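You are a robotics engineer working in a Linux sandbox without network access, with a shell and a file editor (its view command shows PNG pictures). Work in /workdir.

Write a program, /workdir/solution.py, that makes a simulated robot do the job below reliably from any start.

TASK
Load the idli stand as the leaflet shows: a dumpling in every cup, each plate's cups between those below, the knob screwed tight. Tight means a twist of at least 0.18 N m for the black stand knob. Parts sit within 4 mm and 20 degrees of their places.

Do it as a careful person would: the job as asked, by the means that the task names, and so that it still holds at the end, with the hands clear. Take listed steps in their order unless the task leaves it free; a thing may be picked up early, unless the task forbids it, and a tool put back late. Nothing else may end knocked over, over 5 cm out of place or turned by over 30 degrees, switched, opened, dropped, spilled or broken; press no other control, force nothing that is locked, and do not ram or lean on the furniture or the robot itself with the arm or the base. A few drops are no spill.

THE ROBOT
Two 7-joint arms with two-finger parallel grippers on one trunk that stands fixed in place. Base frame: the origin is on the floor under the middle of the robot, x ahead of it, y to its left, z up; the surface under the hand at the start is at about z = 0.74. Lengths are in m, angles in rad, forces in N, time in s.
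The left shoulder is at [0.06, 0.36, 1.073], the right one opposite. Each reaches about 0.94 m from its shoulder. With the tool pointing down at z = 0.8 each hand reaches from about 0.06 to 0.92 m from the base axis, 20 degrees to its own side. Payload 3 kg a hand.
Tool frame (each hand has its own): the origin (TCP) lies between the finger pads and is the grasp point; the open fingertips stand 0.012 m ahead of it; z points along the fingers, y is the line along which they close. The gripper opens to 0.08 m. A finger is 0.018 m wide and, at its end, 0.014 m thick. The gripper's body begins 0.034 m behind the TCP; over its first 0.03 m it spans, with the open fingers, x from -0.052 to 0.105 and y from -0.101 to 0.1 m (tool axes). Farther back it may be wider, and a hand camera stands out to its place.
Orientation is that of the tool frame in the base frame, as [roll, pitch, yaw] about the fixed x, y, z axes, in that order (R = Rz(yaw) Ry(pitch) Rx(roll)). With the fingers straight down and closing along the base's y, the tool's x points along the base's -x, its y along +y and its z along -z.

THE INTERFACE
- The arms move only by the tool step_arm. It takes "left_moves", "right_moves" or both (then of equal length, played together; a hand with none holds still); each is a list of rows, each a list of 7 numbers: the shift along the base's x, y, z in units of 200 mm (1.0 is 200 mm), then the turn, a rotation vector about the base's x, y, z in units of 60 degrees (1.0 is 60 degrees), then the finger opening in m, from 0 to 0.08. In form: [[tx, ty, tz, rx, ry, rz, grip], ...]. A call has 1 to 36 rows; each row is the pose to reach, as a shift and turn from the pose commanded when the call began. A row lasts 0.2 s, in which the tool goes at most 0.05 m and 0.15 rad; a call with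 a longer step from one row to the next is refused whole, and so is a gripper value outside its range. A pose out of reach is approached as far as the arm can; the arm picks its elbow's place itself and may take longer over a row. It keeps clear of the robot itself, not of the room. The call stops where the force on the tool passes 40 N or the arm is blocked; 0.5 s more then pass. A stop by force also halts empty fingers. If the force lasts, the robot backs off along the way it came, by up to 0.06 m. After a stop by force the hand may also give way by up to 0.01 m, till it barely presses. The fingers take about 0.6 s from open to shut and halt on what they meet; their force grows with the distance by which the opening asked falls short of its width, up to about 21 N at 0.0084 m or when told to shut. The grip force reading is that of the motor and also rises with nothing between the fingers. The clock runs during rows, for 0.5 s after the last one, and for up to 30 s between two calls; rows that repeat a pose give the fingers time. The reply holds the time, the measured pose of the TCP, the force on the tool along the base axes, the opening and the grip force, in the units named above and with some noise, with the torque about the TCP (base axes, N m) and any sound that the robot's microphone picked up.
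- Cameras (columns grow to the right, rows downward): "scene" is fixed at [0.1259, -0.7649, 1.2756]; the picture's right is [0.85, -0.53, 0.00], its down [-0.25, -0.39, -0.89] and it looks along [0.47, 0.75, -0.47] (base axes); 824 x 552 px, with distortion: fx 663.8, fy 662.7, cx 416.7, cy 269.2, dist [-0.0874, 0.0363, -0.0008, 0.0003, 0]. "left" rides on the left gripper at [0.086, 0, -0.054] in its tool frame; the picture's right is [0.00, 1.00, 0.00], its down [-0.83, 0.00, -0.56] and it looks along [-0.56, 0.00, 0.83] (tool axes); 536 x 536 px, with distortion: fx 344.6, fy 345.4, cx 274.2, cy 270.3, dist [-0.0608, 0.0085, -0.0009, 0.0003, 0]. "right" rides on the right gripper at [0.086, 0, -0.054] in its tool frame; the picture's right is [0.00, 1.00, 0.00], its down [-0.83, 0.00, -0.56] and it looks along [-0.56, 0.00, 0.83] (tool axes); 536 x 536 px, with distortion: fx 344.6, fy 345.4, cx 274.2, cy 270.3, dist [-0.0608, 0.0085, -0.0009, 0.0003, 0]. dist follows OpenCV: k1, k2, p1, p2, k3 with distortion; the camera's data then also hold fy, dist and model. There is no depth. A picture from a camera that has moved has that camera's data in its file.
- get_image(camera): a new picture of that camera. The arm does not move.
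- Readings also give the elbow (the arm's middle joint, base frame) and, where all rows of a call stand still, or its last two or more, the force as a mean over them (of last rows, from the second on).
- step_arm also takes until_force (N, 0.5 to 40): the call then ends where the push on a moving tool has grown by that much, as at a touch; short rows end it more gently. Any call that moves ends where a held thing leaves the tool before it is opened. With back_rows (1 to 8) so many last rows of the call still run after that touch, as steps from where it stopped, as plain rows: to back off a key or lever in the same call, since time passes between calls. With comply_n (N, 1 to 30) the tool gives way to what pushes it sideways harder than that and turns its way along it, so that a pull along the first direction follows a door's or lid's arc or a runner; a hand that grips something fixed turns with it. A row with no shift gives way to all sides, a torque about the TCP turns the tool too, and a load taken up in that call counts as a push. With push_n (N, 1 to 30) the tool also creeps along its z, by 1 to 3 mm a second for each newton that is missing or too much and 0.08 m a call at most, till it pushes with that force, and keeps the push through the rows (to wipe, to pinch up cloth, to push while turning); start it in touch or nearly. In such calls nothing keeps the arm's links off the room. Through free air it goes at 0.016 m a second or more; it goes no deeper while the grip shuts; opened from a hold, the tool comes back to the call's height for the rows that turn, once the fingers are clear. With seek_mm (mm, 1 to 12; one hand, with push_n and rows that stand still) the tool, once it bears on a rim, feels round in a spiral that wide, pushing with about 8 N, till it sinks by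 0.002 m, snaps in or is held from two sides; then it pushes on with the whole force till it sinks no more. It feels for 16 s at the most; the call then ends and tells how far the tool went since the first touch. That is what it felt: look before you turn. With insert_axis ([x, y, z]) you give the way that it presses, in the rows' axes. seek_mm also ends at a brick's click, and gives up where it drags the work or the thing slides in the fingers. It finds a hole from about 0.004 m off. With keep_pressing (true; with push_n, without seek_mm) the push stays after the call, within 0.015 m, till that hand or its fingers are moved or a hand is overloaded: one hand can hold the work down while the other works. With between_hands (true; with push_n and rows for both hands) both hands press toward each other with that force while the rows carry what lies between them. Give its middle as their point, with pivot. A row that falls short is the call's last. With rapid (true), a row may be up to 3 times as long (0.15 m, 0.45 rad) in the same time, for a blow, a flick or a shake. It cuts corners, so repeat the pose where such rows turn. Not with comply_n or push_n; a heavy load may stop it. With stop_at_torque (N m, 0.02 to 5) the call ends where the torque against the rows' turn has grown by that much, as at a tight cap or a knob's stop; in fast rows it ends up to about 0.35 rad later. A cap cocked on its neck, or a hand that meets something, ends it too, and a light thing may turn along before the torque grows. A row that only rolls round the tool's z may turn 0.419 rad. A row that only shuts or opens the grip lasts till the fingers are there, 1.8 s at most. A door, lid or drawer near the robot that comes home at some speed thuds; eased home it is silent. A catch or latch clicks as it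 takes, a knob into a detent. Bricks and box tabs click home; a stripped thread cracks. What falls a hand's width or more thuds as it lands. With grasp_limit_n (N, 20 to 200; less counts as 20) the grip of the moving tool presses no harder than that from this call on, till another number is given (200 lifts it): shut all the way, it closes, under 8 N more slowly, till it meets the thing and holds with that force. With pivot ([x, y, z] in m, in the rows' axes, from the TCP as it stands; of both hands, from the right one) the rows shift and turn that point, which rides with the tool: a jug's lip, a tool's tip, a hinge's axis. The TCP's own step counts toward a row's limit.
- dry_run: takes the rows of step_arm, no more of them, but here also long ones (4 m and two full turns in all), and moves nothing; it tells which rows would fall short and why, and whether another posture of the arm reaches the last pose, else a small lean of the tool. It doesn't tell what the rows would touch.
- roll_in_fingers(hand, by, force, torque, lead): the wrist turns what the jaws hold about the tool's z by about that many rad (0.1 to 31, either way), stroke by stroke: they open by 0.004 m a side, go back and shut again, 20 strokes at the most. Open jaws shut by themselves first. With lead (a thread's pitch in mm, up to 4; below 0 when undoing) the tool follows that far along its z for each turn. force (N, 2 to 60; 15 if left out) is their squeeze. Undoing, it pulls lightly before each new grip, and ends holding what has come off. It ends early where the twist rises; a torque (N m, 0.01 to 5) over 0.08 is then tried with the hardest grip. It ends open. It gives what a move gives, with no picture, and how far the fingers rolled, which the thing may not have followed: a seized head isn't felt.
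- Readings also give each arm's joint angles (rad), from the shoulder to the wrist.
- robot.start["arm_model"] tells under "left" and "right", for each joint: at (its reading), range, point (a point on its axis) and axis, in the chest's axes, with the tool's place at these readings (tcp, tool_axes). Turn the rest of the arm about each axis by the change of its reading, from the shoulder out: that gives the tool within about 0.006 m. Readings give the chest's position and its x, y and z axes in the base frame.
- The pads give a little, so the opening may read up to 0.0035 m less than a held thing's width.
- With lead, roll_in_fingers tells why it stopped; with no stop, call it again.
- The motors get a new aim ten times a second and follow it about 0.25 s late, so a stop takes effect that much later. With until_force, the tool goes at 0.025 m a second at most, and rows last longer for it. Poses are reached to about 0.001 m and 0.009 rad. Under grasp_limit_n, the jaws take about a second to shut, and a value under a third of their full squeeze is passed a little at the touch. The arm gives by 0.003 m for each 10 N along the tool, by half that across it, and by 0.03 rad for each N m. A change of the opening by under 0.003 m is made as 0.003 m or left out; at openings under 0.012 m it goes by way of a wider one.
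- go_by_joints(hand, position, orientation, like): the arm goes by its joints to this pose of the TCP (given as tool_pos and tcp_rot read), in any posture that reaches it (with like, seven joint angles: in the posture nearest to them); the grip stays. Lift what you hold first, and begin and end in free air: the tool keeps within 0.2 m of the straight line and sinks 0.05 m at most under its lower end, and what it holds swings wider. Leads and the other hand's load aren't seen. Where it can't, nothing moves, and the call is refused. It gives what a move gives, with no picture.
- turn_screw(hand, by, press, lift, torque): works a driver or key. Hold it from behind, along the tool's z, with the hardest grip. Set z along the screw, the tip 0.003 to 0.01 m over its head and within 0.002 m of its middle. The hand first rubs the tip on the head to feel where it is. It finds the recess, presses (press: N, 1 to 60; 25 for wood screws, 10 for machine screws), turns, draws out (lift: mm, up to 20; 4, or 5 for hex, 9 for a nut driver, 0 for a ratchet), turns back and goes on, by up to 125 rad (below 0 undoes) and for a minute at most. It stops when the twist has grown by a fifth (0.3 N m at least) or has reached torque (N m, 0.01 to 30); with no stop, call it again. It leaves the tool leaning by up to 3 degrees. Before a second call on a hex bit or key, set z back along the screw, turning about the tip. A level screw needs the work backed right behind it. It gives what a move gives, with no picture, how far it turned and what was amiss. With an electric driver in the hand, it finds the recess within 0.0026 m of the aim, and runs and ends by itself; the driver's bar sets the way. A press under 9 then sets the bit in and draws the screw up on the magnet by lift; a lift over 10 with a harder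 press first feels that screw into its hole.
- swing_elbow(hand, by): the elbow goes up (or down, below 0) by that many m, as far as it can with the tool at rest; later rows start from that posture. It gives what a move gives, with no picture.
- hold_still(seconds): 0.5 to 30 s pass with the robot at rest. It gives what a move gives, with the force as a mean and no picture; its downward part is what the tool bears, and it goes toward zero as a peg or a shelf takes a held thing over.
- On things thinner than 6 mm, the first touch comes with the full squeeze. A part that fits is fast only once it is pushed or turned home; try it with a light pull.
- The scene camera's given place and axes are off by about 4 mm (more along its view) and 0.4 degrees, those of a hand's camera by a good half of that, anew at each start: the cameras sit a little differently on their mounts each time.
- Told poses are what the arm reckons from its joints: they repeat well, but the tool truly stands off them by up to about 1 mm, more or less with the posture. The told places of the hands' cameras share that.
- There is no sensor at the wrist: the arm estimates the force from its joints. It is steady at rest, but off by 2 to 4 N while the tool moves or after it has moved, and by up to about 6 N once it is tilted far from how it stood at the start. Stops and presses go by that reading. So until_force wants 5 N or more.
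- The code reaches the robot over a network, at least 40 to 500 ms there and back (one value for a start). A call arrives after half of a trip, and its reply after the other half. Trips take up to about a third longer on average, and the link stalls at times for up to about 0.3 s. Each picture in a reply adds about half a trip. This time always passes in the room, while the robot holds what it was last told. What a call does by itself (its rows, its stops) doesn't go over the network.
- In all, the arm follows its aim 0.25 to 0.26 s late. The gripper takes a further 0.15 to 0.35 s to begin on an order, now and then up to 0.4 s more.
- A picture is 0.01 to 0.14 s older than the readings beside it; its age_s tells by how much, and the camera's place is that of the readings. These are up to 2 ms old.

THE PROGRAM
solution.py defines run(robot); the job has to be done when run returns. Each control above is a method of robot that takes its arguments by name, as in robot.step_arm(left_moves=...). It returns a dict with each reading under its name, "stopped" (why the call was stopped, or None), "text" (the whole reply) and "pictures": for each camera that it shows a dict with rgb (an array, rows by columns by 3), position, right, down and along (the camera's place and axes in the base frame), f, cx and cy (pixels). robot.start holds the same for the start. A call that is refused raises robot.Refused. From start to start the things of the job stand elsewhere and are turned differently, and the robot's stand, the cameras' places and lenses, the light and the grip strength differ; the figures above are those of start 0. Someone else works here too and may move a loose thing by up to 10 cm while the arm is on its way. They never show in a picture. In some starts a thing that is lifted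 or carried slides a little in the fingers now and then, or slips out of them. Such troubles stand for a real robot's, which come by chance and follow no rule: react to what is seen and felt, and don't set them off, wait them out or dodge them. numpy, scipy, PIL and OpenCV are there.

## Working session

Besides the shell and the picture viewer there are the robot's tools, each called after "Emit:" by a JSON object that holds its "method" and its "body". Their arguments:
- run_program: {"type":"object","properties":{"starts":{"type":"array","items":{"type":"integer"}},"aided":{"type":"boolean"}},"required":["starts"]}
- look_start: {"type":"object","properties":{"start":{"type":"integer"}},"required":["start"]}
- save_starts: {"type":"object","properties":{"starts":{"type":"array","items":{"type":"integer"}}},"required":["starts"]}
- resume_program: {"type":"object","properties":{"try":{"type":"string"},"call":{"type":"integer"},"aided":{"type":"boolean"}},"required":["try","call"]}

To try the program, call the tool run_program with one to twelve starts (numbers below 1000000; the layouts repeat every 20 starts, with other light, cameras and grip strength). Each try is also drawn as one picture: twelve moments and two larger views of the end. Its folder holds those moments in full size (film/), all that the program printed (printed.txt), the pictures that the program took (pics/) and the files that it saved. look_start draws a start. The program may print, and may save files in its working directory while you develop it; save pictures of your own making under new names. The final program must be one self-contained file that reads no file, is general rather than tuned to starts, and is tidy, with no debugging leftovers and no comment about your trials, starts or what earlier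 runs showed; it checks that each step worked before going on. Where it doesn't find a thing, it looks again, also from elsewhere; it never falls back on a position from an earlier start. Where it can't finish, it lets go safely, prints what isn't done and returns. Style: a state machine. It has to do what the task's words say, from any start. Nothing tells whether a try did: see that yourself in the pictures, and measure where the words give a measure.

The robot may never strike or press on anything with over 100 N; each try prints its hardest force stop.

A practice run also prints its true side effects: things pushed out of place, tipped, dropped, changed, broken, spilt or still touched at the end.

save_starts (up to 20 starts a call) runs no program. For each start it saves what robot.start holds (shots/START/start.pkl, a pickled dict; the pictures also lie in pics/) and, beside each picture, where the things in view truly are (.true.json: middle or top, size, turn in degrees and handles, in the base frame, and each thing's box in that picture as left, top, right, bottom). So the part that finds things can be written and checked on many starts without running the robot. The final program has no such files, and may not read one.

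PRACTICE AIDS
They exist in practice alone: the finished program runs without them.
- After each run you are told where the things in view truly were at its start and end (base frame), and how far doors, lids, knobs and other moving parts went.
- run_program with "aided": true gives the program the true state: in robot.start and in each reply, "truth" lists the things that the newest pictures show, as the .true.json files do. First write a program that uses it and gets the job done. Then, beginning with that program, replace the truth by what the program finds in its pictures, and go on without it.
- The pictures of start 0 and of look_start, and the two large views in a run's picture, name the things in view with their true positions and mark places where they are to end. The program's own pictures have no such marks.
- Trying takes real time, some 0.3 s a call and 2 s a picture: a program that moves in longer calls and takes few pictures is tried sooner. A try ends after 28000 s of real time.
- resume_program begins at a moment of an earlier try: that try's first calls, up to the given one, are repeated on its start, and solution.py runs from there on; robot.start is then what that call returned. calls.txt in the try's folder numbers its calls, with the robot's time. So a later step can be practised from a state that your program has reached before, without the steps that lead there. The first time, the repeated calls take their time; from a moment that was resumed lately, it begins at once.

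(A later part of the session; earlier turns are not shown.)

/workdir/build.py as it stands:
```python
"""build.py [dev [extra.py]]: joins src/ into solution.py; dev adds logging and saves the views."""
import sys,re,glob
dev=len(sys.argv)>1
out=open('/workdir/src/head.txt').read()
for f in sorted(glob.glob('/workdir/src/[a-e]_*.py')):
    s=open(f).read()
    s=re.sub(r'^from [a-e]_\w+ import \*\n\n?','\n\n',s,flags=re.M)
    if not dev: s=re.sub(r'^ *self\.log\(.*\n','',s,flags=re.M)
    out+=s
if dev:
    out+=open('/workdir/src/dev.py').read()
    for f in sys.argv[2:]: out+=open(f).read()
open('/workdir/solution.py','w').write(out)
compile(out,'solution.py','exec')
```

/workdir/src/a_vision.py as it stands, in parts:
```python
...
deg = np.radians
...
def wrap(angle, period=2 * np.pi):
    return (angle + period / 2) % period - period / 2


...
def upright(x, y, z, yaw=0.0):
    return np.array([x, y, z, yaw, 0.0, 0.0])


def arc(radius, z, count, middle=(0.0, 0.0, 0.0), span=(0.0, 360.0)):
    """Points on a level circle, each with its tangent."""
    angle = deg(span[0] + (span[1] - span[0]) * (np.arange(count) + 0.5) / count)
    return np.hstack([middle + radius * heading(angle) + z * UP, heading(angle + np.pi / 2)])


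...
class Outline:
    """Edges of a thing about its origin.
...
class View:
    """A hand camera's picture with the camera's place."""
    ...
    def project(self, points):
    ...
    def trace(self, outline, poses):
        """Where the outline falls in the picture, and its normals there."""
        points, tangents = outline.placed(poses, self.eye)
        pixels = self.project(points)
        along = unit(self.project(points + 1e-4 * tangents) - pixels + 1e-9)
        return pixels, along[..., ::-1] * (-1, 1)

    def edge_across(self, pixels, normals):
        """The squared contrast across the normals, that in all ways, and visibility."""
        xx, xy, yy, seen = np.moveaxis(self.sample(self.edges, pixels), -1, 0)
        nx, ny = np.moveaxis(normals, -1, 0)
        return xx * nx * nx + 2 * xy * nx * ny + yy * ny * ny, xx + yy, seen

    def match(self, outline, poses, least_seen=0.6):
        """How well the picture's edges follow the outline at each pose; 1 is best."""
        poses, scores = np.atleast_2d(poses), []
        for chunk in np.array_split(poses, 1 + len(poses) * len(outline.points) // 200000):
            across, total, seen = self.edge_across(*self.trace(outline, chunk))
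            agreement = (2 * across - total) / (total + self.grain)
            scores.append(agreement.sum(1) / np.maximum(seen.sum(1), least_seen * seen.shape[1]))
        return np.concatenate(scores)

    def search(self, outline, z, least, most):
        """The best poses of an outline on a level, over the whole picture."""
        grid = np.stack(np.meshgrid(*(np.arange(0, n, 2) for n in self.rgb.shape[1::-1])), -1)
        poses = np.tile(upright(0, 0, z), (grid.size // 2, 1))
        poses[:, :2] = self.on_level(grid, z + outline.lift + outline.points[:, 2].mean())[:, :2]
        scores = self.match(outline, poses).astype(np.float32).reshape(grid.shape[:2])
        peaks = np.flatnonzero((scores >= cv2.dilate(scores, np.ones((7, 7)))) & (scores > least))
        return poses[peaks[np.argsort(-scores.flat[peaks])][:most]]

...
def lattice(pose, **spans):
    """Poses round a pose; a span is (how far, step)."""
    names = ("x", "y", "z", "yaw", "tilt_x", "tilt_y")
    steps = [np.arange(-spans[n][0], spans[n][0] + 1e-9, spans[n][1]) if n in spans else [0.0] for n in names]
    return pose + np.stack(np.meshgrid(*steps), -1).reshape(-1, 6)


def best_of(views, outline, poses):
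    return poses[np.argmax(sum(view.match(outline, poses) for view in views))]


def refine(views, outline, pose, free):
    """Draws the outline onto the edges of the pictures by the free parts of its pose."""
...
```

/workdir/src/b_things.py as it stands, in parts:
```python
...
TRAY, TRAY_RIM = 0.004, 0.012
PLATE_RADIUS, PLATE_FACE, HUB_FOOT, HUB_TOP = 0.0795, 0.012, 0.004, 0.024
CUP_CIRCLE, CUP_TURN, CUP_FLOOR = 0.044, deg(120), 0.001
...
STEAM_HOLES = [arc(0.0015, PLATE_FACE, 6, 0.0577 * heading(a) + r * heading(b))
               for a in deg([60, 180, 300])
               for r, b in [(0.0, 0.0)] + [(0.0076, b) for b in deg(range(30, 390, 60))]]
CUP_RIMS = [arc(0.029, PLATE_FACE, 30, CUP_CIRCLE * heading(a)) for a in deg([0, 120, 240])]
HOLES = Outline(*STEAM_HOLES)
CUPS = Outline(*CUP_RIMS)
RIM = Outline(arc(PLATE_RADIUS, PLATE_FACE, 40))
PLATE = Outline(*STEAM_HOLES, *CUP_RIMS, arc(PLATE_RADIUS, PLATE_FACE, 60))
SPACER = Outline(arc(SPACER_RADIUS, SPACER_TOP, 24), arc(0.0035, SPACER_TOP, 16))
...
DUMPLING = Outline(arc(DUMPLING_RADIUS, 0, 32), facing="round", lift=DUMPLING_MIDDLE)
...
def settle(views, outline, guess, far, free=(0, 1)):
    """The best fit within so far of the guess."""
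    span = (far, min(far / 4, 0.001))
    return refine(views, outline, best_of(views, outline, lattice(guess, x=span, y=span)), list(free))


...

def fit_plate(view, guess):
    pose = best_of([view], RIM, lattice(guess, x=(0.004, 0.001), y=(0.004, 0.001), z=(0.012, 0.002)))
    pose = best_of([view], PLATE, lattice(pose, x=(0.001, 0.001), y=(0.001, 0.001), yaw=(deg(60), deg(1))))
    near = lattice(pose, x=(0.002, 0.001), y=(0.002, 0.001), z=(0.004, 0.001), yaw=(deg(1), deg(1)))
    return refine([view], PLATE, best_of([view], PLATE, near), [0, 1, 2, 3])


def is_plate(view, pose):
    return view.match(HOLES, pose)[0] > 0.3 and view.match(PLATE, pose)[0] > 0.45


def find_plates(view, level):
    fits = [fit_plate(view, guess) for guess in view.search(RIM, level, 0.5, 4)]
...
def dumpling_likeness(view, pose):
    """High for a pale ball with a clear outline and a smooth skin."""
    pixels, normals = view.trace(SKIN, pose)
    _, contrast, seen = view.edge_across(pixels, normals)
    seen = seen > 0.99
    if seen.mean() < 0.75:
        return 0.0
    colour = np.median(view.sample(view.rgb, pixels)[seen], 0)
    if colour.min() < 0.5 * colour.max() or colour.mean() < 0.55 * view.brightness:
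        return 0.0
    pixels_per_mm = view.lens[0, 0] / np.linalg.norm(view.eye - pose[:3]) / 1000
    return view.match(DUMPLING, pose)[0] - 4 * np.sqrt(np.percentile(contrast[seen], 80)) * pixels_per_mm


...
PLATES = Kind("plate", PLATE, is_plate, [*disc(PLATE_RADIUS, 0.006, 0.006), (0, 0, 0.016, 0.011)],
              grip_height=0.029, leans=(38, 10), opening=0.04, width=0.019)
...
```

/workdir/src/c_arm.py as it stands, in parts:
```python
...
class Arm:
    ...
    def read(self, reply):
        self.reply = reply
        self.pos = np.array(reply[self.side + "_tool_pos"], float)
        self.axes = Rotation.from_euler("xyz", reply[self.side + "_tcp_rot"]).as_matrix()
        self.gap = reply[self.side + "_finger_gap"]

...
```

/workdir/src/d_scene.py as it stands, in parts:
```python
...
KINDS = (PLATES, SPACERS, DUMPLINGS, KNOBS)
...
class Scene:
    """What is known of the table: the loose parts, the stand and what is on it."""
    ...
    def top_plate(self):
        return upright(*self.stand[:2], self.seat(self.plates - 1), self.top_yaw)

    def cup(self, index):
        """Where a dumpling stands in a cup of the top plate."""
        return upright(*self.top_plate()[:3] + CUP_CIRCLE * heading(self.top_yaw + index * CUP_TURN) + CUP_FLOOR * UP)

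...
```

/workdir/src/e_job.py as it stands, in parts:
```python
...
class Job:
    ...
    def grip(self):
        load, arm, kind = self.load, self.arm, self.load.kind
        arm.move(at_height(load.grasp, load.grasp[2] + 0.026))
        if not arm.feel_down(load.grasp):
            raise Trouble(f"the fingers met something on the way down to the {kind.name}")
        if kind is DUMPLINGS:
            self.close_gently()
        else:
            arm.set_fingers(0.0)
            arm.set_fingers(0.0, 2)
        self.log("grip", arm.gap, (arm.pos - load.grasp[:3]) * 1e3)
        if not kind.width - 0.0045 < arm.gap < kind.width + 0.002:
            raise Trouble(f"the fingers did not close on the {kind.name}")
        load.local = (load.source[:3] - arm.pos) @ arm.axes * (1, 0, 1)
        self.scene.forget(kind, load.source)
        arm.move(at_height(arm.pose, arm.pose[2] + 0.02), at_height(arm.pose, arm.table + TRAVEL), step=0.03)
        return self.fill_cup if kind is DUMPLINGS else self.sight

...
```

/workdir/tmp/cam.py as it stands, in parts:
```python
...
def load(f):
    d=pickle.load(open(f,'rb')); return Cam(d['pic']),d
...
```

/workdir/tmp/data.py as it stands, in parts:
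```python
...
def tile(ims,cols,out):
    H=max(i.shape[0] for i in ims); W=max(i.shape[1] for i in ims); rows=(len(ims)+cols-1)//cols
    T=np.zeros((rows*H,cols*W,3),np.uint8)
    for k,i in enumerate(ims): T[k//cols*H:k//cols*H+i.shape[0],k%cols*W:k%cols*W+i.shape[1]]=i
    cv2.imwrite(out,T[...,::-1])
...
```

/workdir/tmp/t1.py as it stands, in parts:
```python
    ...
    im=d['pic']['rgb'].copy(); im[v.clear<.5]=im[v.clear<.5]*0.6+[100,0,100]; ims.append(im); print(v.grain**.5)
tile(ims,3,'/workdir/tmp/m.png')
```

```bash
cd /workdir; cat >> tmp/data.py <<'E'
def runviews(run,states=None,calls=None):
    from a_vision import View
    run=glob.glob(f'/workdir/runs/{run}')[0] if '_' in str(run) else glob.glob(f'/workdir/runs/{int(run):03d}_*')[0]
    D=pickle.load(open(run+'/dev.pkl','rb')); fs=sorted(f for f in glob.glob(run+'/pics/*_left.png')+glob.glob(run+'/pics/*_right.png') if not f.split('/')[-1].startswith('000'))
    fs.sort(key=lambda f:int(f.split('/')[-1].split('_')[0])); fs=fs[len(fs)-len(D['views']):]
    for d,f in zip(D['views'],fs):
        if (states and d['state'] not in states) or (calls and d['call'] not in calls): continue
        pic=dict(d['pic'],rgb=cv2.imread(f)[...,::-1].copy())
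        v=View(pic,d['pos'],d['rot'],d['gap'],d['mount']); v.d=d; v.table=d['table']; v.run=run; v.file=f; yield v
def scene_of(v):
    from d_scene import Scene,KINDS
    s=Scene(); s.__dict__.update(v.d['scene']['scene']); s.loose={k:list(s.loose[k.name]) for k in KINDS}; return s
def draw(im,v,O,p,c=(255,0,0)):
    for u in v.trace(O,p)[0][0]: cv2.circle(im,(int(round(u[0])),int(round(u[1]))),0,c,-1)
E
cat > tmp/show.py <<'E'
from data import *
from d_scene import *
run=sys.argv[1]; calls=[int(a) for a in sys.argv[2:]]; ims=[]
for v in runviews(run,calls=calls):
    im=v.picture['rgb'].copy(); s=scene_of(v)
    for k in KINDS:
        for p in s.loose[k]: draw(im,v,RIM if k is PLATES else k.outline,p)
    if s.plates: draw(im,v,PLATE,s.top_plate(),(0,255,255))
    cv2.putText(im,f"{v.d['call']} {v.d['state']}",(5,15),0,0.5,(255,255,0),1); ims.append(im)
tile(ims,min(3,len(ims)),'/workdir/tmp/m.png')
E
cd tmp; python show.py 13 101 237 159 195 149 75; python - <<'E'
import pickle
D=pickle.load(open('/workdir/runs/013_start0/dev.pkl','rb'))
s=D['snaps'][45,'inspect']['scene']
print([p[:3].round(3).tolist() for p in s['loose']['dumpling']])
print([(v['call'],v['state']) for v in D['views']][:24])
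E
head -30 ../runs/013_start0/calls.txt | cut -c1-150
```

```text
[[0.521, 0.23, 0.744], [0.597, 0.23, 0.744], [0.521, 0.3, 0.744], [0.672, 0.23, 0.744], [0.522, -0.16, 0.744], [0.596, -0.16, 0.744], [0.522, -0.09, 0.744], [0.32, 0.226, 0.74], [0.671, 0.3, 0.744], [0.596, 0.299, 0.744], [0.596, -0.091, 0.744], [0.671, -0.161, 0.744], [0.686, -0.098, 0.74], [0.319, 0.503, 0.74]]
[(3, 'calibrate'), (5, 'calibrate'), (7, 'calibrate'), (9, 'calibrate'), (11, 'calibrate'), (13, 'calibrate'), (17, 'calibrate'), (19, 'calibrate'), (21, 'calibrate'), (23, 'calibrate'), (25, 'calibrate'), (27, 'calibrate'), (30, 'survey'), (32, 'survey'), (34, 'survey'), (36, 'survey'), (39, 'survey'), (41, 'survey'), (43, 'survey'), (45, 'survey'), (47, 'inspect'), (49, 'approach'), (56, 'sight'), (66, 'inspect')]
1 2.2 s step_arm
2 4.0 s step_arm
3 4.1 s get_image
4 6.0 s step_arm
5 6.2 s get_image
6 8.8 s step_arm
7 8.9 s get_image
8 14.2 s step_arm
9 14.3 s get_image
10 17.5 s step_arm
11 17.6 s get_image
12 19.8 s step_arm
13 19.9 s get_image
14 21.9 s step_arm
15 23.4 s step_arm
16 24.9 s step_arm
17 25.0 s get_image
18 27.9 s step_arm
19 28.0 s get_image
20 31.4 s step_arm
21 31.5 s get_image
22 36.7 s step_arm
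23 36.8 s get_image
24 40.0 s step_arm
25 40.1 s get_image
26 42.3 s step_arm
27 42.4 s get_image
28 44.5 s step_arm
29 46.0 s step_arm
30 46.1 s get_image
```

View /workdir/tmp/m.png

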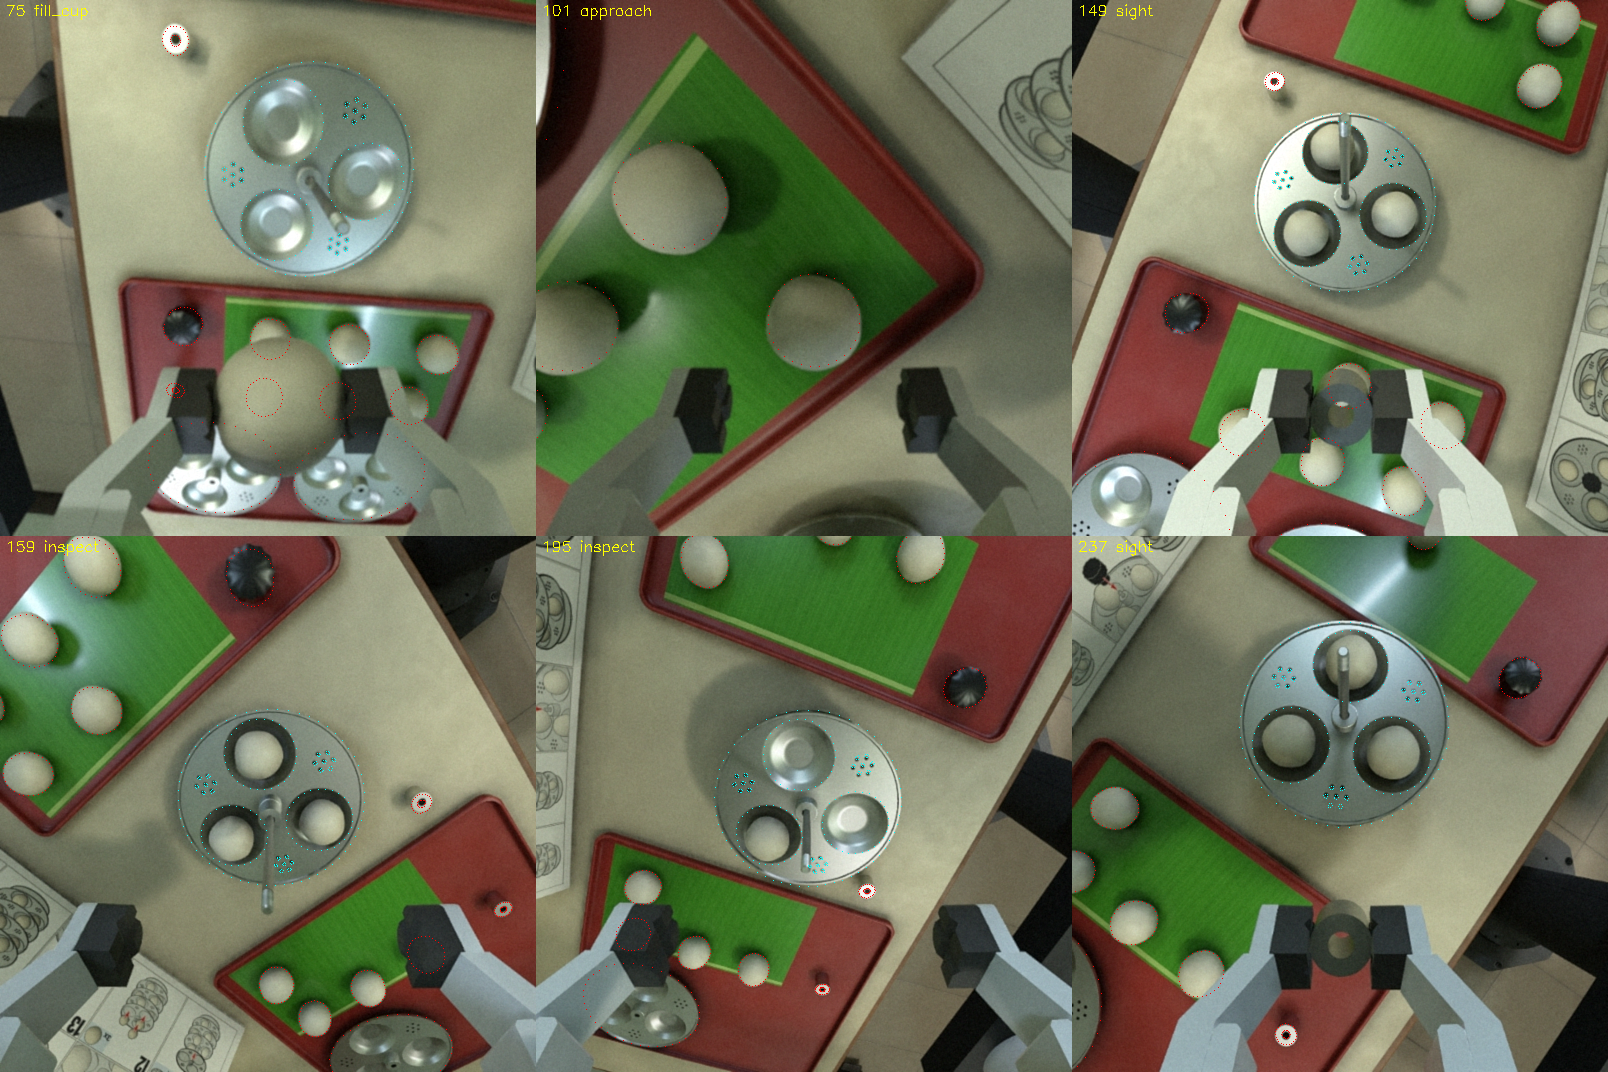

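```bash
cd /workdir; python - <<'E'
s=open('src/b_things.py').read()
s=s.replace("CUPS = Outline(*CUP_RIMS)\n","")
s=s.replace("PLATE = Outline(*STEAM_HOLES, *CUP_RIMS, arc(PLATE_RADIUS, PLATE_FACE, 60))","PLATE = Outline(*STEAM_HOLES, *CUP_RIMS)")
s=s.replace("CUP_RIMS = [arc(0.029, PLATE_FACE, 30,","CUP_RIMS = [arc(0.029, PLATE_FACE, 40,")
s=s.replace("RIM = Outline(arc(PLATE_RADIUS, PLATE_FACE, 40))","RIM = Outline(arc(PLATE_RADIUS - 0.001, PLATE_FACE, 40))")
a=s.index("def fit_plate"); b=s.index("def is_plate")
s=s[:a]+'''def fit_plate(view, guess):
    """The plate whose rim is about at the guess."""
    pose = best_of([view], RIM, lattice(guess, x=(0.003, 0.001), y=(0.003, 0.001), z=(0.008, 0.002)))
    turns = [lattice(start, x=(0.001, 0.001), y=(0.001, 0.001), yaw=(deg(60), deg(1.5))) for start in (guess, pose)]
    pose = best_of([view], PLATE, np.vstack(turns))
    sight = (view.eye - pose[:3]) / (view.eye[2] - pose[2])
    depths = pose + np.arange(-0.009, 0.01, 0.0015)[:, None] * upright(*sight)
    near = [lattice(start, x=(0.002, 0.001), y=(0.002, 0.001), yaw=(deg(1.5), deg(1.5))) for start in depths]
    return refine([view], PLATE, best_of([view], PLATE, np.vstack(near)), [0, 1, 2, 3])


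'''+s[b:]
s=s.replace('''    return view.match(DUMPLING, pose)[0] - 4 *''','''    return view.match(DUMPLING, pose, slack=pixels_per_mm)[0] - 4 *''')
open('src/b_things.py','w').write(s)
s=open('src/a_vision.py').read()
a=s.index("    def match(self"); b=s.index("    def search(self")
s=s[:a]+'''    def match(self, outline, poses, slack=0.0):
        """How well the picture's edges follow the outline, give or take slack pixels; 1 is best."""
        poses, scores = np.atleast_2d(poses), []
        for chunk in np.array_split(poses, 1 + len(poses) * len(outline.points) // 200000):
            pixels, normals = self.trace(outline, chunk)
            agreement = -1.0
            for shift in {-slack, 0.0, slack}:
                across, total, seen = self.edge_across(pixels + shift * normals, normals)
                agreement = np.maximum(agreement, (2 * across - total) / (total + self.grain))
            scores.append(np.sum(agreement * seen, 1) / np.maximum(seen.sum(1), 0.6 * seen.shape[1]))
        return np.concatenate(scores)

'''+s[b:]
open('src/a_vision.py','w').write(s)
E
cat > tmp/t14.py <<'E'
from data import *
from d_scene import *
ims=[]
for v in runviews(sys.argv[1]):
    s=scene_of(v); o=f"{v.d['call']} {v.d['state']}"
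    if s.plates and v.d['state'] in('inspect','sight','fill_cup') and not(v.d['scene']['load'] and v.d['scene']['load']['kind']=='plate'):
        g=s.top_plate(); p=fit_plate(v,g); print(o,((p-g)[:3]*1e3).round(1),np.degrees(wrap(p[3]-g[3],CUP_TURN)).round(1),v.match(PLATE,p).round(2),v.match(HOLES,p).round(2),[round(float(dumpling_likeness(v,settle([v],DUMPLING,s.cup(i),0.004))),2) for i in range(3)],s.filled)
    if v.d['state'] in('survey','approach'):
        for g in v.search(DUMPLING,v.table+TRAY,0.35,24):
            p=settle([v],DUMPLING,g,0.002); L=dumpling_likeness(v,p)
            if 0.4<L<0.75 or (L>0.75 and v.match(DUMPLING,g)<0.55):
                u=v.project(p[:3]+[0,0,0.02]); w=int(v.lens[0,0]*0.04/np.linalg.norm(v.eye-p[:3]))
                im=cv2.resize(cv2.getRectSubPix(v.picture['rgb'],(2*w,2*w),tuple(map(float,u))),(80,80)); cv2.putText(im,f"{L*100:.0f} {v.match(DUMPLING,g)[0]*100:.0f} {v.d['call']}",(1,9),0,0.33,(0,255,255),1); ims.append((L,im))
tile([i for L,i in sorted(ims,key=lambda a:-a[0])][:120],20,'m.png')
E
cd tmp; python t14.py 13
```

```text
66 inspect [ 0.1 -0.4  0.6] 1.5 [0.64] [0.65] [0.01, 0.14, 0.14] [False, False, False]
75 fill_cup [-0.4  0.5 -0.2] 0.2 [0.77] [0.83] [0.31, 0.2, 0.32] [False, False, False]
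82 inspect [-0.2 -0.9 -1.1] -0.4 [0.74] [0.65] [0.37, 0.32, 0.75] [False, False, True]
91 fill_cup [-0.9  0.5 -0.1] 0.4 [0.71] [0.71] [0.12, 0.26, 0.86] [False, False, True]
98 inspect [ 0.9  0.6 -0.3] -0.1 [0.75] [0.64] [0.84, 0.12, 0.87] [True, False, True]
121 inspect [ 1.4  1.8 -0.4] -0.3 [0.83] [0.77] [0.84, 0.16, 0.87] [True, False, True]
132 fill_cup [-0.3 -0.8 -0.4] 0.1 [0.9] [0.85] [0.87, 0.24, 0.83] [True, False, True]
139 inspect [-0.1  0.3 -0.5] -0.2 [0.87] [0.78] [0.86, 0.75, 0.76] [True, True, True]
149 sight [ 0.2  0.6 -0.9] 0.1 [0.89] [0.85] [0.88, 0.5, 0.84] [True, True, True]
159 inspect [ 0.3 -1.1 -0.5] -0.0 [0.8] [0.75] [0.83, 0.75, 0.87] [True, True, True]
178 inspect [ 0.6 -0.7 -0.4] -0.9 [0.73] [0.66] [0.2, 0.29, 0.21] [False, False, False]
188 fill_cup [-0.4 -0.6  0.3] -0.0 [0.8] [0.76] [0.16, 0.21, 0.16] [False, False, False]
195 inspect [ 0.6  1.2 -0. ] -0.7 [0.68] [0.54] [0.83, 0.3, 0.09] [True, False, False]
205 fill_cup [ 0.5 -1.2 -0.1] 1.1 [0.79] [0.82] [0.89, 0.11, 0.19] [True, False, False]
212 inspect [ 0.3 -0.8 -0.7] -0.4 [0.81] [0.73] [0.87, 0.2, 0.83] [True, False, True]
221 fill_cup [0.  0.1 0.3] -0.0 [0.84] [0.76] [0.87, 0.24, 0.89] [True, False, True]
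228 inspect [-0.6  0.3 -0.5] 0.0 [0.82] [0.67] [0.79, 0.77, 0.88] [True, True, True]
237 sight [ 0.6 -0.9  0. ] 0.0 [0.86] [0.76] [0.86, 0.88, 0.35] [True, True, True]
```

View /workdir/tmp/m.png

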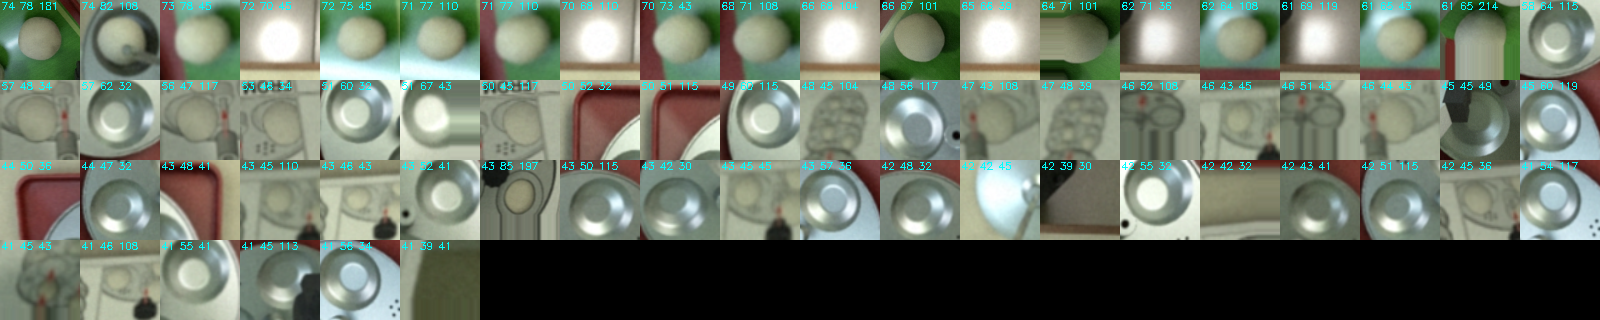

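```bash
cd /workdir && wc -l src/* build.py && cat src/head.txt src/a_vision.py
```

```text
  206 src/a_vision.py
  158 src/b_things.py
  174 src/c_arm.py
  115 src/d_scene.py
   61 src/dev.py
  404 src/e_job.py
    1 src/head.txt
   14 build.py
 1133 total
"""Loads the idli stand: four plates with three dumplings each, spacers between them, the knob on top."""
import cv2
import numpy as np
from scipy.optimize import least_squares
from scipy.spatial.transform import Rotation

deg = np.radians
UP = np.array([0.0, 0.0, 1.0])


def unit(v):
    return v / np.linalg.norm(v, axis=-1, keepdims=True)


def wrap(angle, period=2 * np.pi):
    return (angle + period / 2) % period - period / 2


def heading(angle):
    return np.stack([np.cos(angle), np.sin(angle), np.zeros_like(angle)], -1)


def apart(a, b):
    """Horizontal distance."""
    return np.linalg.norm(np.asarray(a)[..., :2] - np.asarray(b)[..., :2], axis=-1)


def upright(x, y, z, yaw=0.0):
    return np.array([x, y, z, yaw, 0.0, 0.0])


def arc(radius, z, count, middle=(0.0, 0.0, 0.0), span=(0.0, 360.0)):
    """Points on a level circle, each with its tangent."""
    angle = deg(span[0] + (span[1] - span[0]) * (np.arange(count) + 0.5) / count)
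    return np.hstack([middle + radius * heading(angle) + z * UP, heading(angle + np.pi / 2)])


def flanks(radius, low, high, count):
    """The two sides of an upright cylinder that is seen from the x axis."""
    return np.array([[0, y, z, 0, 0, 1] for y in (-radius, radius) for z in np.linspace(low, high, count)])


class Outline:
    """Edges of a thing about its origin.

    A pose is (x, y, z, yaw, tilt about x, tilt about y). An "upright" outline
    turns its x axis to the camera, a "round" one its z axis, about a point
    that lies higher than the origin by lift.
    """

    def __init__(self, *parts, facing=None, lift=0.0):
        self.points, self.tangents = np.hsplit(np.vstack(parts), 2)
        self.facing, self.lift = facing, lift

    def placed(self, poses, eye):
        poses = np.atleast_2d(poses)
        origins = poses[:, :3] + self.lift * UP
        sight = unit(eye - origins)
        if self.facing:
            side = unit(np.cross(UP, sight) + 1e-9)
            top = sight if self.facing == "round" else np.broadcast_to(UP, sight.shape)
            axes = np.stack([np.cross(side, top), side, top], 1)
        else:
            axes = Rotation.from_euler("zxy", poses[:, 3:]).as_matrix().transpose(0, 2, 1)
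        return origins[:, None] + self.points @ axes, self.tangents @ axes


def finger_blocks(gap):
    """Corners of the fingers' tips and roots in the tool frame."""
    tip = (0.010, ((-0.001, 0.014), (0.016, 0.014), (-0.001, -0.011), (0.018, -0.011)))
    root = (0.012, ((0.002, -0.004), (0.017, 0.0), (0.016, -0.036), (0.036, -0.032)))
    return [np.array([(x, sign * (gap / 2 + y), z) for x in (-half, half) for y, z in section])
            for sign in (-1, 1) for half, section in (tip, root)]


class View:
    """A hand camera's picture with the camera's place."""

    def __init__(self, picture, tool, tool_axes, gap, mount):
        self.picture = picture
        self.rgb = cv2.GaussianBlur(picture["rgb"].astype(np.float32), (0, 0), 0.7)
        self.lens = np.array([[picture["f"], 0, picture["cx"]], [0, picture["fy"], picture["cy"]], [0, 0, 1]])
        self.dist = np.array(picture["dist"], float)
        self.brightness = np.median(self.rgb[::4, ::4])
        self.remount(mount)
        light = cv2.GaussianBlur(self.rgb, (0, 0), 8).mean(2, keepdims=True) + 25
        dx, dy = (cv2.Scharr(self.rgb, cv2.CV_32F, *order) / 32 / light for order in ((1, 0), (0, 1)))
        self.edges = np.dstack([(dx * dx).mean(2), (dx * dy).mean(2), (dy * dy).mean(2), np.ones_like(light)])
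        self.grain = 3 * np.median(self.edges[..., 0] + self.edges[..., 2]) + 1e-5
        for block in finger_blocks(gap):
            self.hide(tool + block @ tool_axes.T)

    def remount(self, mount):
        """Corrects the camera's told place by a shift and a turn in its own axes."""
        told = Rotation.from_matrix([self.picture[key] for key in ("right", "down", "along")]).as_matrix()
        self.eye = np.array(self.picture["position"]) + mount[:3] @ told
        self.axes = Rotation.from_rotvec(mount[3:]).as_matrix() @ told

    def hide(self, points):
        """Leaves out what lies behind the hull of these points."""
        cv2.fillConvexPoly(self.edges, cv2.convexHull(self.project(points).astype(np.int32)), (0, 0, 0, 0))

    def project(self, points):
        x, y, z = np.moveaxis((points - self.eye) @ self.axes.T, -1, 0)
        z = np.maximum(z, 1e-3)
        x, y = np.clip(x / z, -2, 2), np.clip(y / z, -2, 2)
        k1, k2, p1, p2, k3 = self.dist
        r2 = x * x + y * y
        scale = 1 + r2 * (k1 + r2 * (k2 + r2 * k3))
        u = x * scale + 2 * p1 * x * y + p2 * (r2 + 2 * x * x)
        v = y * scale + 2 * p2 * x * y + p1 * (r2 + 2 * y * y)
        return np.stack([u * self.lens[0, 0] + self.lens[0, 2], v * self.lens[1, 1] + self.lens[1, 2]], -1)

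    def on_level(self, pixels, z):
        flat = cv2.undistortPoints(pixels.reshape(-1, 1, 2).astype(float), self.lens, self.dist)[:, 0]
        rays = np.c_[flat, np.ones(len(flat))] @ self.axes
        return self.eye + rays * ((z - self.eye[2]) / np.minimum(rays[:, 2:], -0.05))

    @staticmethod
    def sample(image, pixels):
        pixels = pixels.astype(np.float32)
        rows = pixels.reshape(len(pixels), -1, 2)
        parts = [cv2.remap(image, rows[k:k + 30000], None, cv2.INTER_LINEAR) for k in range(0, len(rows), 30000)]
        return np.concatenate(parts).reshape(pixels.shape[:-1] + image.shape[2:])

    def shows(self, points):
        return self.sample(self.edges, self.project(points))[..., 3] > 0.99

    def colours(self, points):
        """The colours at those of the points that are in plain sight."""
        return self.sample(self.rgb, self.project(points))[self.shows(points)]

    def trace(self, outline, poses):
        """Where the outline falls in the picture, and its normals there."""
        points, tangents = outline.placed(poses, self.eye)
        pixels = self.project(points)
        along = unit(self.project(points + 1e-4 * tangents) - pixels + 1e-9)
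        return pixels, along[..., ::-1] * (-1, 1)

    def edge_across(self, pixels, normals):
        """The squared contrast across the normals, that in all ways, and visibility."""
        xx, xy, yy, seen = np.moveaxis(self.sample(self.edges, pixels), -1, 0)
        nx, ny = np.moveaxis(normals, -1, 0)
        return xx * nx * nx + 2 * xy * nx * ny + yy * ny * ny, xx + yy, seen

    def match(self, outline, poses, slack=0.0):
        """How well the picture's edges follow the outline, give or take slack pixels; 1 is best."""
        poses, scores = np.atleast_2d(poses), []
        for chunk in np.array_split(poses, 1 + len(poses) * len(outline.points) // 200000):
            pixels, normals = self.trace(outline, chunk)
            agreement = -1.0
            for shift in {-slack, 0.0, slack}:
                across, total, seen = self.edge_across(pixels + shift * normals, normals)
                agreement = np.maximum(agreement, (2 * across - total) / (total + self.grain))
            scores.append(np.sum(agreement * seen, 1) / np.maximum(seen.sum(1), 0.6 * seen.shape[1]))
        return np.concatenate(scores)

    def search(self, outline, z, least, most):
        """The best poses of an outline on a level, over the whole picture."""
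        grid = np.stack(np.meshgrid(*(np.arange(0, n, 2) for n in self.rgb.shape[1::-1])), -1)
        poses = np.tile(upright(0, 0, z), (grid.size // 2, 1))
        poses[:, :2] = self.on_level(grid, z + outline.lift + outline.points[:, 2].mean())[:, :2]
        scores = self.match(outline, poses).astype(np.float32).reshape(grid.shape[:2])
        peaks = np.flatnonzero((scores >= cv2.dilate(scores, np.ones((7, 7)))) & (scores > least))
        return poses[peaks[np.argsort(-scores.flat[peaks])][:most]]

    def snap(self, outline, pose, reach):
        """The edge nearest to each point of the outline: pixel, normal and weight."""
        pixels, normals = (a[0] for a in self.trace(outline, pose))
        steps = np.linspace(-reach, reach, 25)
        across, total, seen = self.edge_across(pixels[:, None] + steps[:, None] * normals[:, None], normals[:, None])
        height = np.sqrt(np.maximum(across, 0)) * (1 - 0.3 * (steps / reach) ** 2)
        best, rows = height.argmax(1), np.arange(len(pixels))
        near = np.maximum(height - 0.7 * height.max(1, keepdims=True), 0) * (abs(steps - steps[best, None]) < 1.3)
        offset = (near * steps).sum(1) / (near.sum(1) + 1e-9)
        weight = np.maximum(2 * across - total, 0)[rows, best] / (total[rows, best] + 2 * self.grain)
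        weight *= (best > 0) & (best < len(steps) - 1) & (seen.min(1) > 0.99)
        return pixels + offset[:, None] * normals, normals, weight

    def misfit(self, outline, pose, snapped):
        pixels, normals, weight = snapped
        return ((self.project(outline.placed(pose, self.eye)[0][0]) - pixels) * normals).sum(1) * weight


def lattice(pose, **spans):
    """Poses round a pose; a span is (how far, step)."""
    names = ("x", "y", "z", "yaw", "tilt_x", "tilt_y")
    steps = [np.arange(-spans[n][0], spans[n][0] + 1e-9, spans[n][1]) if n in spans else [0.0] for n in names]
    return pose + np.stack(np.meshgrid(*steps), -1).reshape(-1, 6)


def best_of(views, outline, poses):
    return poses[np.argmax(sum(view.match(outline, poses) for view in views))]


def refine(views, outline, pose, free):
    """Draws the outline onto the edges of the pictures by the free parts of its pose."""
    pose = np.array(pose, float)
    for reach in (3.0, 2.0, 1.5):
        snapped, start = [view.snap(outline, pose, reach) for view in views], pose.copy()

        def misfit(change):
            pose[free] = start[free] + change * 1e-3
            return np.concatenate([v.misfit(outline, pose, s) for v, s in zip(views, snapped)] + [0.02 * change])

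        misfit(least_squares(misfit, np.zeros(len(free)), loss="soft_l1", f_scale=0.3).x)
    return pose
```

```bash
cd /workdir && cat src/b_things.py
```

```text
from a_vision import *

# Sizes of the things; heights count from a thing's foot.
TRAY, TRAY_RIM = 0.004, 0.012
PLATE_RADIUS, PLATE_FACE, HUB_FOOT, HUB_TOP = 0.0795, 0.012, 0.004, 0.024
CUP_CIRCLE, CUP_TURN, CUP_FLOOR = 0.044, deg(120), 0.001
SPACER_RADIUS, SPACER_TOP = 0.009, 0.022
DUMPLING_RADIUS, DUMPLING_MIDDLE = 0.0187, 0.017
KNOB_RADIUS = 0.0165
STAND_RADIUS, FIRST_SEAT, TIER, ROD_TOP = 0.060, 0.018, 0.040, 0.172

STEAM_HOLES = [arc(0.0015, PLATE_FACE, 6, 0.0577 * heading(a) + r * heading(b))
               for a in deg([60, 180, 300])
               for r, b in [(0.0, 0.0)] + [(0.0076, b) for b in deg(range(30, 390, 60))]]
CUP_RIMS = [arc(0.029, PLATE_FACE, 40, CUP_CIRCLE * heading(a)) for a in deg([0, 120, 240])]
HOLES = Outline(*STEAM_HOLES)
RIM = Outline(arc(PLATE_RADIUS - 0.001, PLATE_FACE, 40))
PLATE = Outline(*STEAM_HOLES, *CUP_RIMS)
SPACER = Outline(arc(SPACER_RADIUS, SPACER_TOP, 24), arc(0.0035, SPACER_TOP, 16))
COLLAR = Outline(arc(SPACER_RADIUS, SPACER_TOP, 24))
DUMPLING = Outline(arc(DUMPLING_RADIUS, 0, 32), facing="round", lift=DUMPLING_MIDDLE)
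SKIN = Outline(arc(0.004, 0, 8), arc(0.008, 0, 16), arc(0.012, 0, 24), facing="round", lift=DUMPLING_MIDDLE)
KNOB = Outline(arc(KNOB_RADIUS, 0.0265, 18, span=(90, 270)), arc(KNOB_RADIUS, 0.013, 18, span=(-90, 90)),
               facing="upright")
FOOT = Outline(arc(STAND_RADIUS, 0.002, 40))
BASE = Outline(arc(STAND_RADIUS, 0.002, 60), arc(0.009, 0.022, 16), flanks(0.003, 0.03, 0.16, 12), facing="upright")
SHAFT_EDGES = flanks(0.003, ROD_TOP - 0.05, ROD_TOP - 0.002, 14)
TIP_EDGES = (arc(0.0021, ROD_TOP, 12), arc(0.003, ROD_TOP - 0.001, 8, span=(90, 270)),
             arc(0.003, ROD_TOP - 0.014, 8, span=(-70, 70)))
SHAFT = Outline(SHAFT_EDGES, facing="upright")
TIP = Outline(*TIP_EDGES, facing="upright")
ROD = Outline(SHAFT_EDGES, *TIP_EDGES, facing="upright")


def distinct(poses, gap):
    kept = []
    for pose in poses:
        if all(apart(pose, other) > gap for other in kept):
            kept.append(pose)
    return kept


def settle(views, outline, guess, far, free=(0, 1)):
    """The best fit within so far of the guess."""
    span = (far, min(far / 4, 0.001))
    return refine(views, outline, best_of(views, outline, lattice(guess, x=span, y=span)), list(free))


def ring_colours(view, pose, radius, z):
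    return view.colours(pose[:3] + arc(radius, z, 16)[:, :3])


def is_red(colours):
    return colours[..., 0] > 1.45 * colours[..., 1:].max(-1)


def fit_plate(view, guess):
    """The plate whose rim is about at the guess."""
    pose = best_of([view], RIM, lattice(guess, x=(0.003, 0.001), y=(0.003, 0.001), z=(0.008, 0.002)))
    turns = [lattice(start, x=(0.001, 0.001), y=(0.001, 0.001), yaw=(deg(60), deg(1.5))) for start in (guess, pose)]
    pose = best_of([view], PLATE, np.vstack(turns))
    sight = (view.eye - pose[:3]) / (view.eye[2] - pose[2])
    depths = pose + np.arange(-0.009, 0.01, 0.0015)[:, None] * upright(*sight)
    near = [lattice(start, x=(0.002, 0.001), y=(0.002, 0.001), yaw=(deg(1.5), deg(1.5))) for start in depths]
    return refine([view], PLATE, best_of([view], PLATE, np.vstack(near)), [0, 1, 2, 3])


def is_plate(view, pose):
    return view.match(HOLES, pose)[0] > 0.3 and view.match(PLATE, pose)[0] > 0.45


def find_plates(view, level):
    fits = [fit_plate(view, guess) for guess in view.search(RIM, level, 0.5, 4)]
    return distinct([pose for pose in fits if is_plate(view, pose)], 0.05)


def dumpling_likeness(view, pose):
    """High for a pale ball with a clear outline and a smooth skin."""
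    pixels, normals = view.trace(SKIN, pose)
    _, contrast, seen = view.edge_across(pixels, normals)
    seen = seen > 0.99
    if seen.mean() < 0.75:
        return 0.0
    colour = np.median(view.sample(view.rgb, pixels)[seen], 0)
    if colour.min() < 0.5 * colour.max() or colour.mean() < 0.55 * view.brightness:
        return 0.0
    pixels_per_mm = view.lens[0, 0] / np.linalg.norm(view.eye - pose[:3]) / 1000
    return view.match(DUMPLING, pose, slack=pixels_per_mm)[0] - 4 * np.sqrt(np.percentile(contrast[seen], 80)) * pixels_per_mm


def is_dumpling(view, pose):
    return dumpling_likeness(view, pose) > 0.55


def is_spacer(view, pose):
    bore, top = (ring_colours(view, pose, radius, SPACER_TOP) for radius in (0.001, 0.0063))
    if min(len(bore), len(top)) < 14 or view.match(SPACER, pose)[0] < 0.62:
        return False
    return np.median(bore[:, 1]) < 0.85 * np.percentile(top[:, 1], 15)


def is_knob(view, pose):
    head, around = ring_colours(view, pose, 0.011, 0.024), ring_colours(view, pose, 0.028, 0.01)
    if min(len(head), len(around)) < 10 or view.match(KNOB, pose)[0] < 0.6:
        return False
    return np.median(head.max(1)) < 0.65 * np.median(around.max(1)) and not is_red(np.median(head, 0))


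class Kind:
    """How one kind of part looks, what room it takes up and how it is gripped."""

    def __init__(self, name, outline, is_there, balls, grip_height, leans, opening, width):
        self.name, self.outline, self.is_there, self.balls = name, outline, is_there, np.array(balls)
        self.grip_height, self.leans, self.opening, self.width = grip_height, deg(leans), opening, width

    def find(self, view, level):
        if self is PLATES:
            return find_plates(view, level)
        fits = [settle([view], self.outline, guess, 0.002) for guess in view.search(self.outline, level, 0.5, 24)]
        return distinct([pose for pose in fits if self.is_there(view, pose)], 0.015)


def disc(radius, z, ball):
    """Balls (x, y, z, radius) that fill a level disc."""
    rings = [arc(r, z, int(2 * np.pi * r / ball) + 1)[:, :3] for r in np.arange(radius - ball, 0, -2 * ball)]
    return np.insert(np.vstack(rings), 3, ball, axis=1)


PLATES = Kind("plate", PLATE, is_plate, [*disc(PLATE_RADIUS, 0.006, 0.006), (0, 0, 0.016, 0.011)],
              grip_height=0.029, leans=(38, 10), opening=0.04, width=0.019)
SPACERS = Kind("spacer", SPACER, is_spacer, [(0, 0, 0.007, 0.010), (0, 0, 0.014, 0.011)],
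               grip_height=0.024, leans=(38, 10), opening=0.032, width=0.018)
DUMPLINGS = Kind("dumpling", DUMPLING, is_dumpling, [(0, 0, DUMPLING_MIDDLE, 0.019)],
                 grip_height=0.023, leans=(12, 0, 24), opening=0.05, width=0.038)
KNOBS = Kind("knob", KNOB, is_knob, [(0, 0, 0.017, 0.018)],
             grip_height=0.027, leans=(0,), opening=0.048, width=0.034)


def calibrate(views, poses):
    """The camera's offset on its mount, from several views of one plate at rest.

    Gives the offset, the plate's pose and the worst view's misfit in pixels.
    """
    snapped = [view.snap(HOLES, refine([view], HOLES, pose, [0, 1, 2, 3]), 2.0) for view, pose in zip(views, poses)]
    first = upright(*np.mean(poses, 0)[:3], poses[0][3])
    turns = [np.round((pose[3] - first[3]) / CUP_TURN) * CUP_TURN for pose in poses]

    def misfits(change):
        for view, edges, turn in zip(views, snapped, turns):
            view.remount(change[:6] * 1e-3)
            yield view.misfit(HOLES, first + upright(*change[6:9] * 1e-3, change[9] * 1e-3 + turn), edges)

    def cost(change):
        return np.concatenate([*misfits(change), change[:6] / (2.5, 2.5, 5, 5, 5, 5)])

    change = least_squares(cost, np.zeros(10), loss="soft_l1", f_scale=0.5).x
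    worst = max(np.sqrt(np.mean(errors ** 2)) for errors in misfits(change))
    return change[:6] * 1e-3, first + upright(*change[6:] * 1e-3), worst
```

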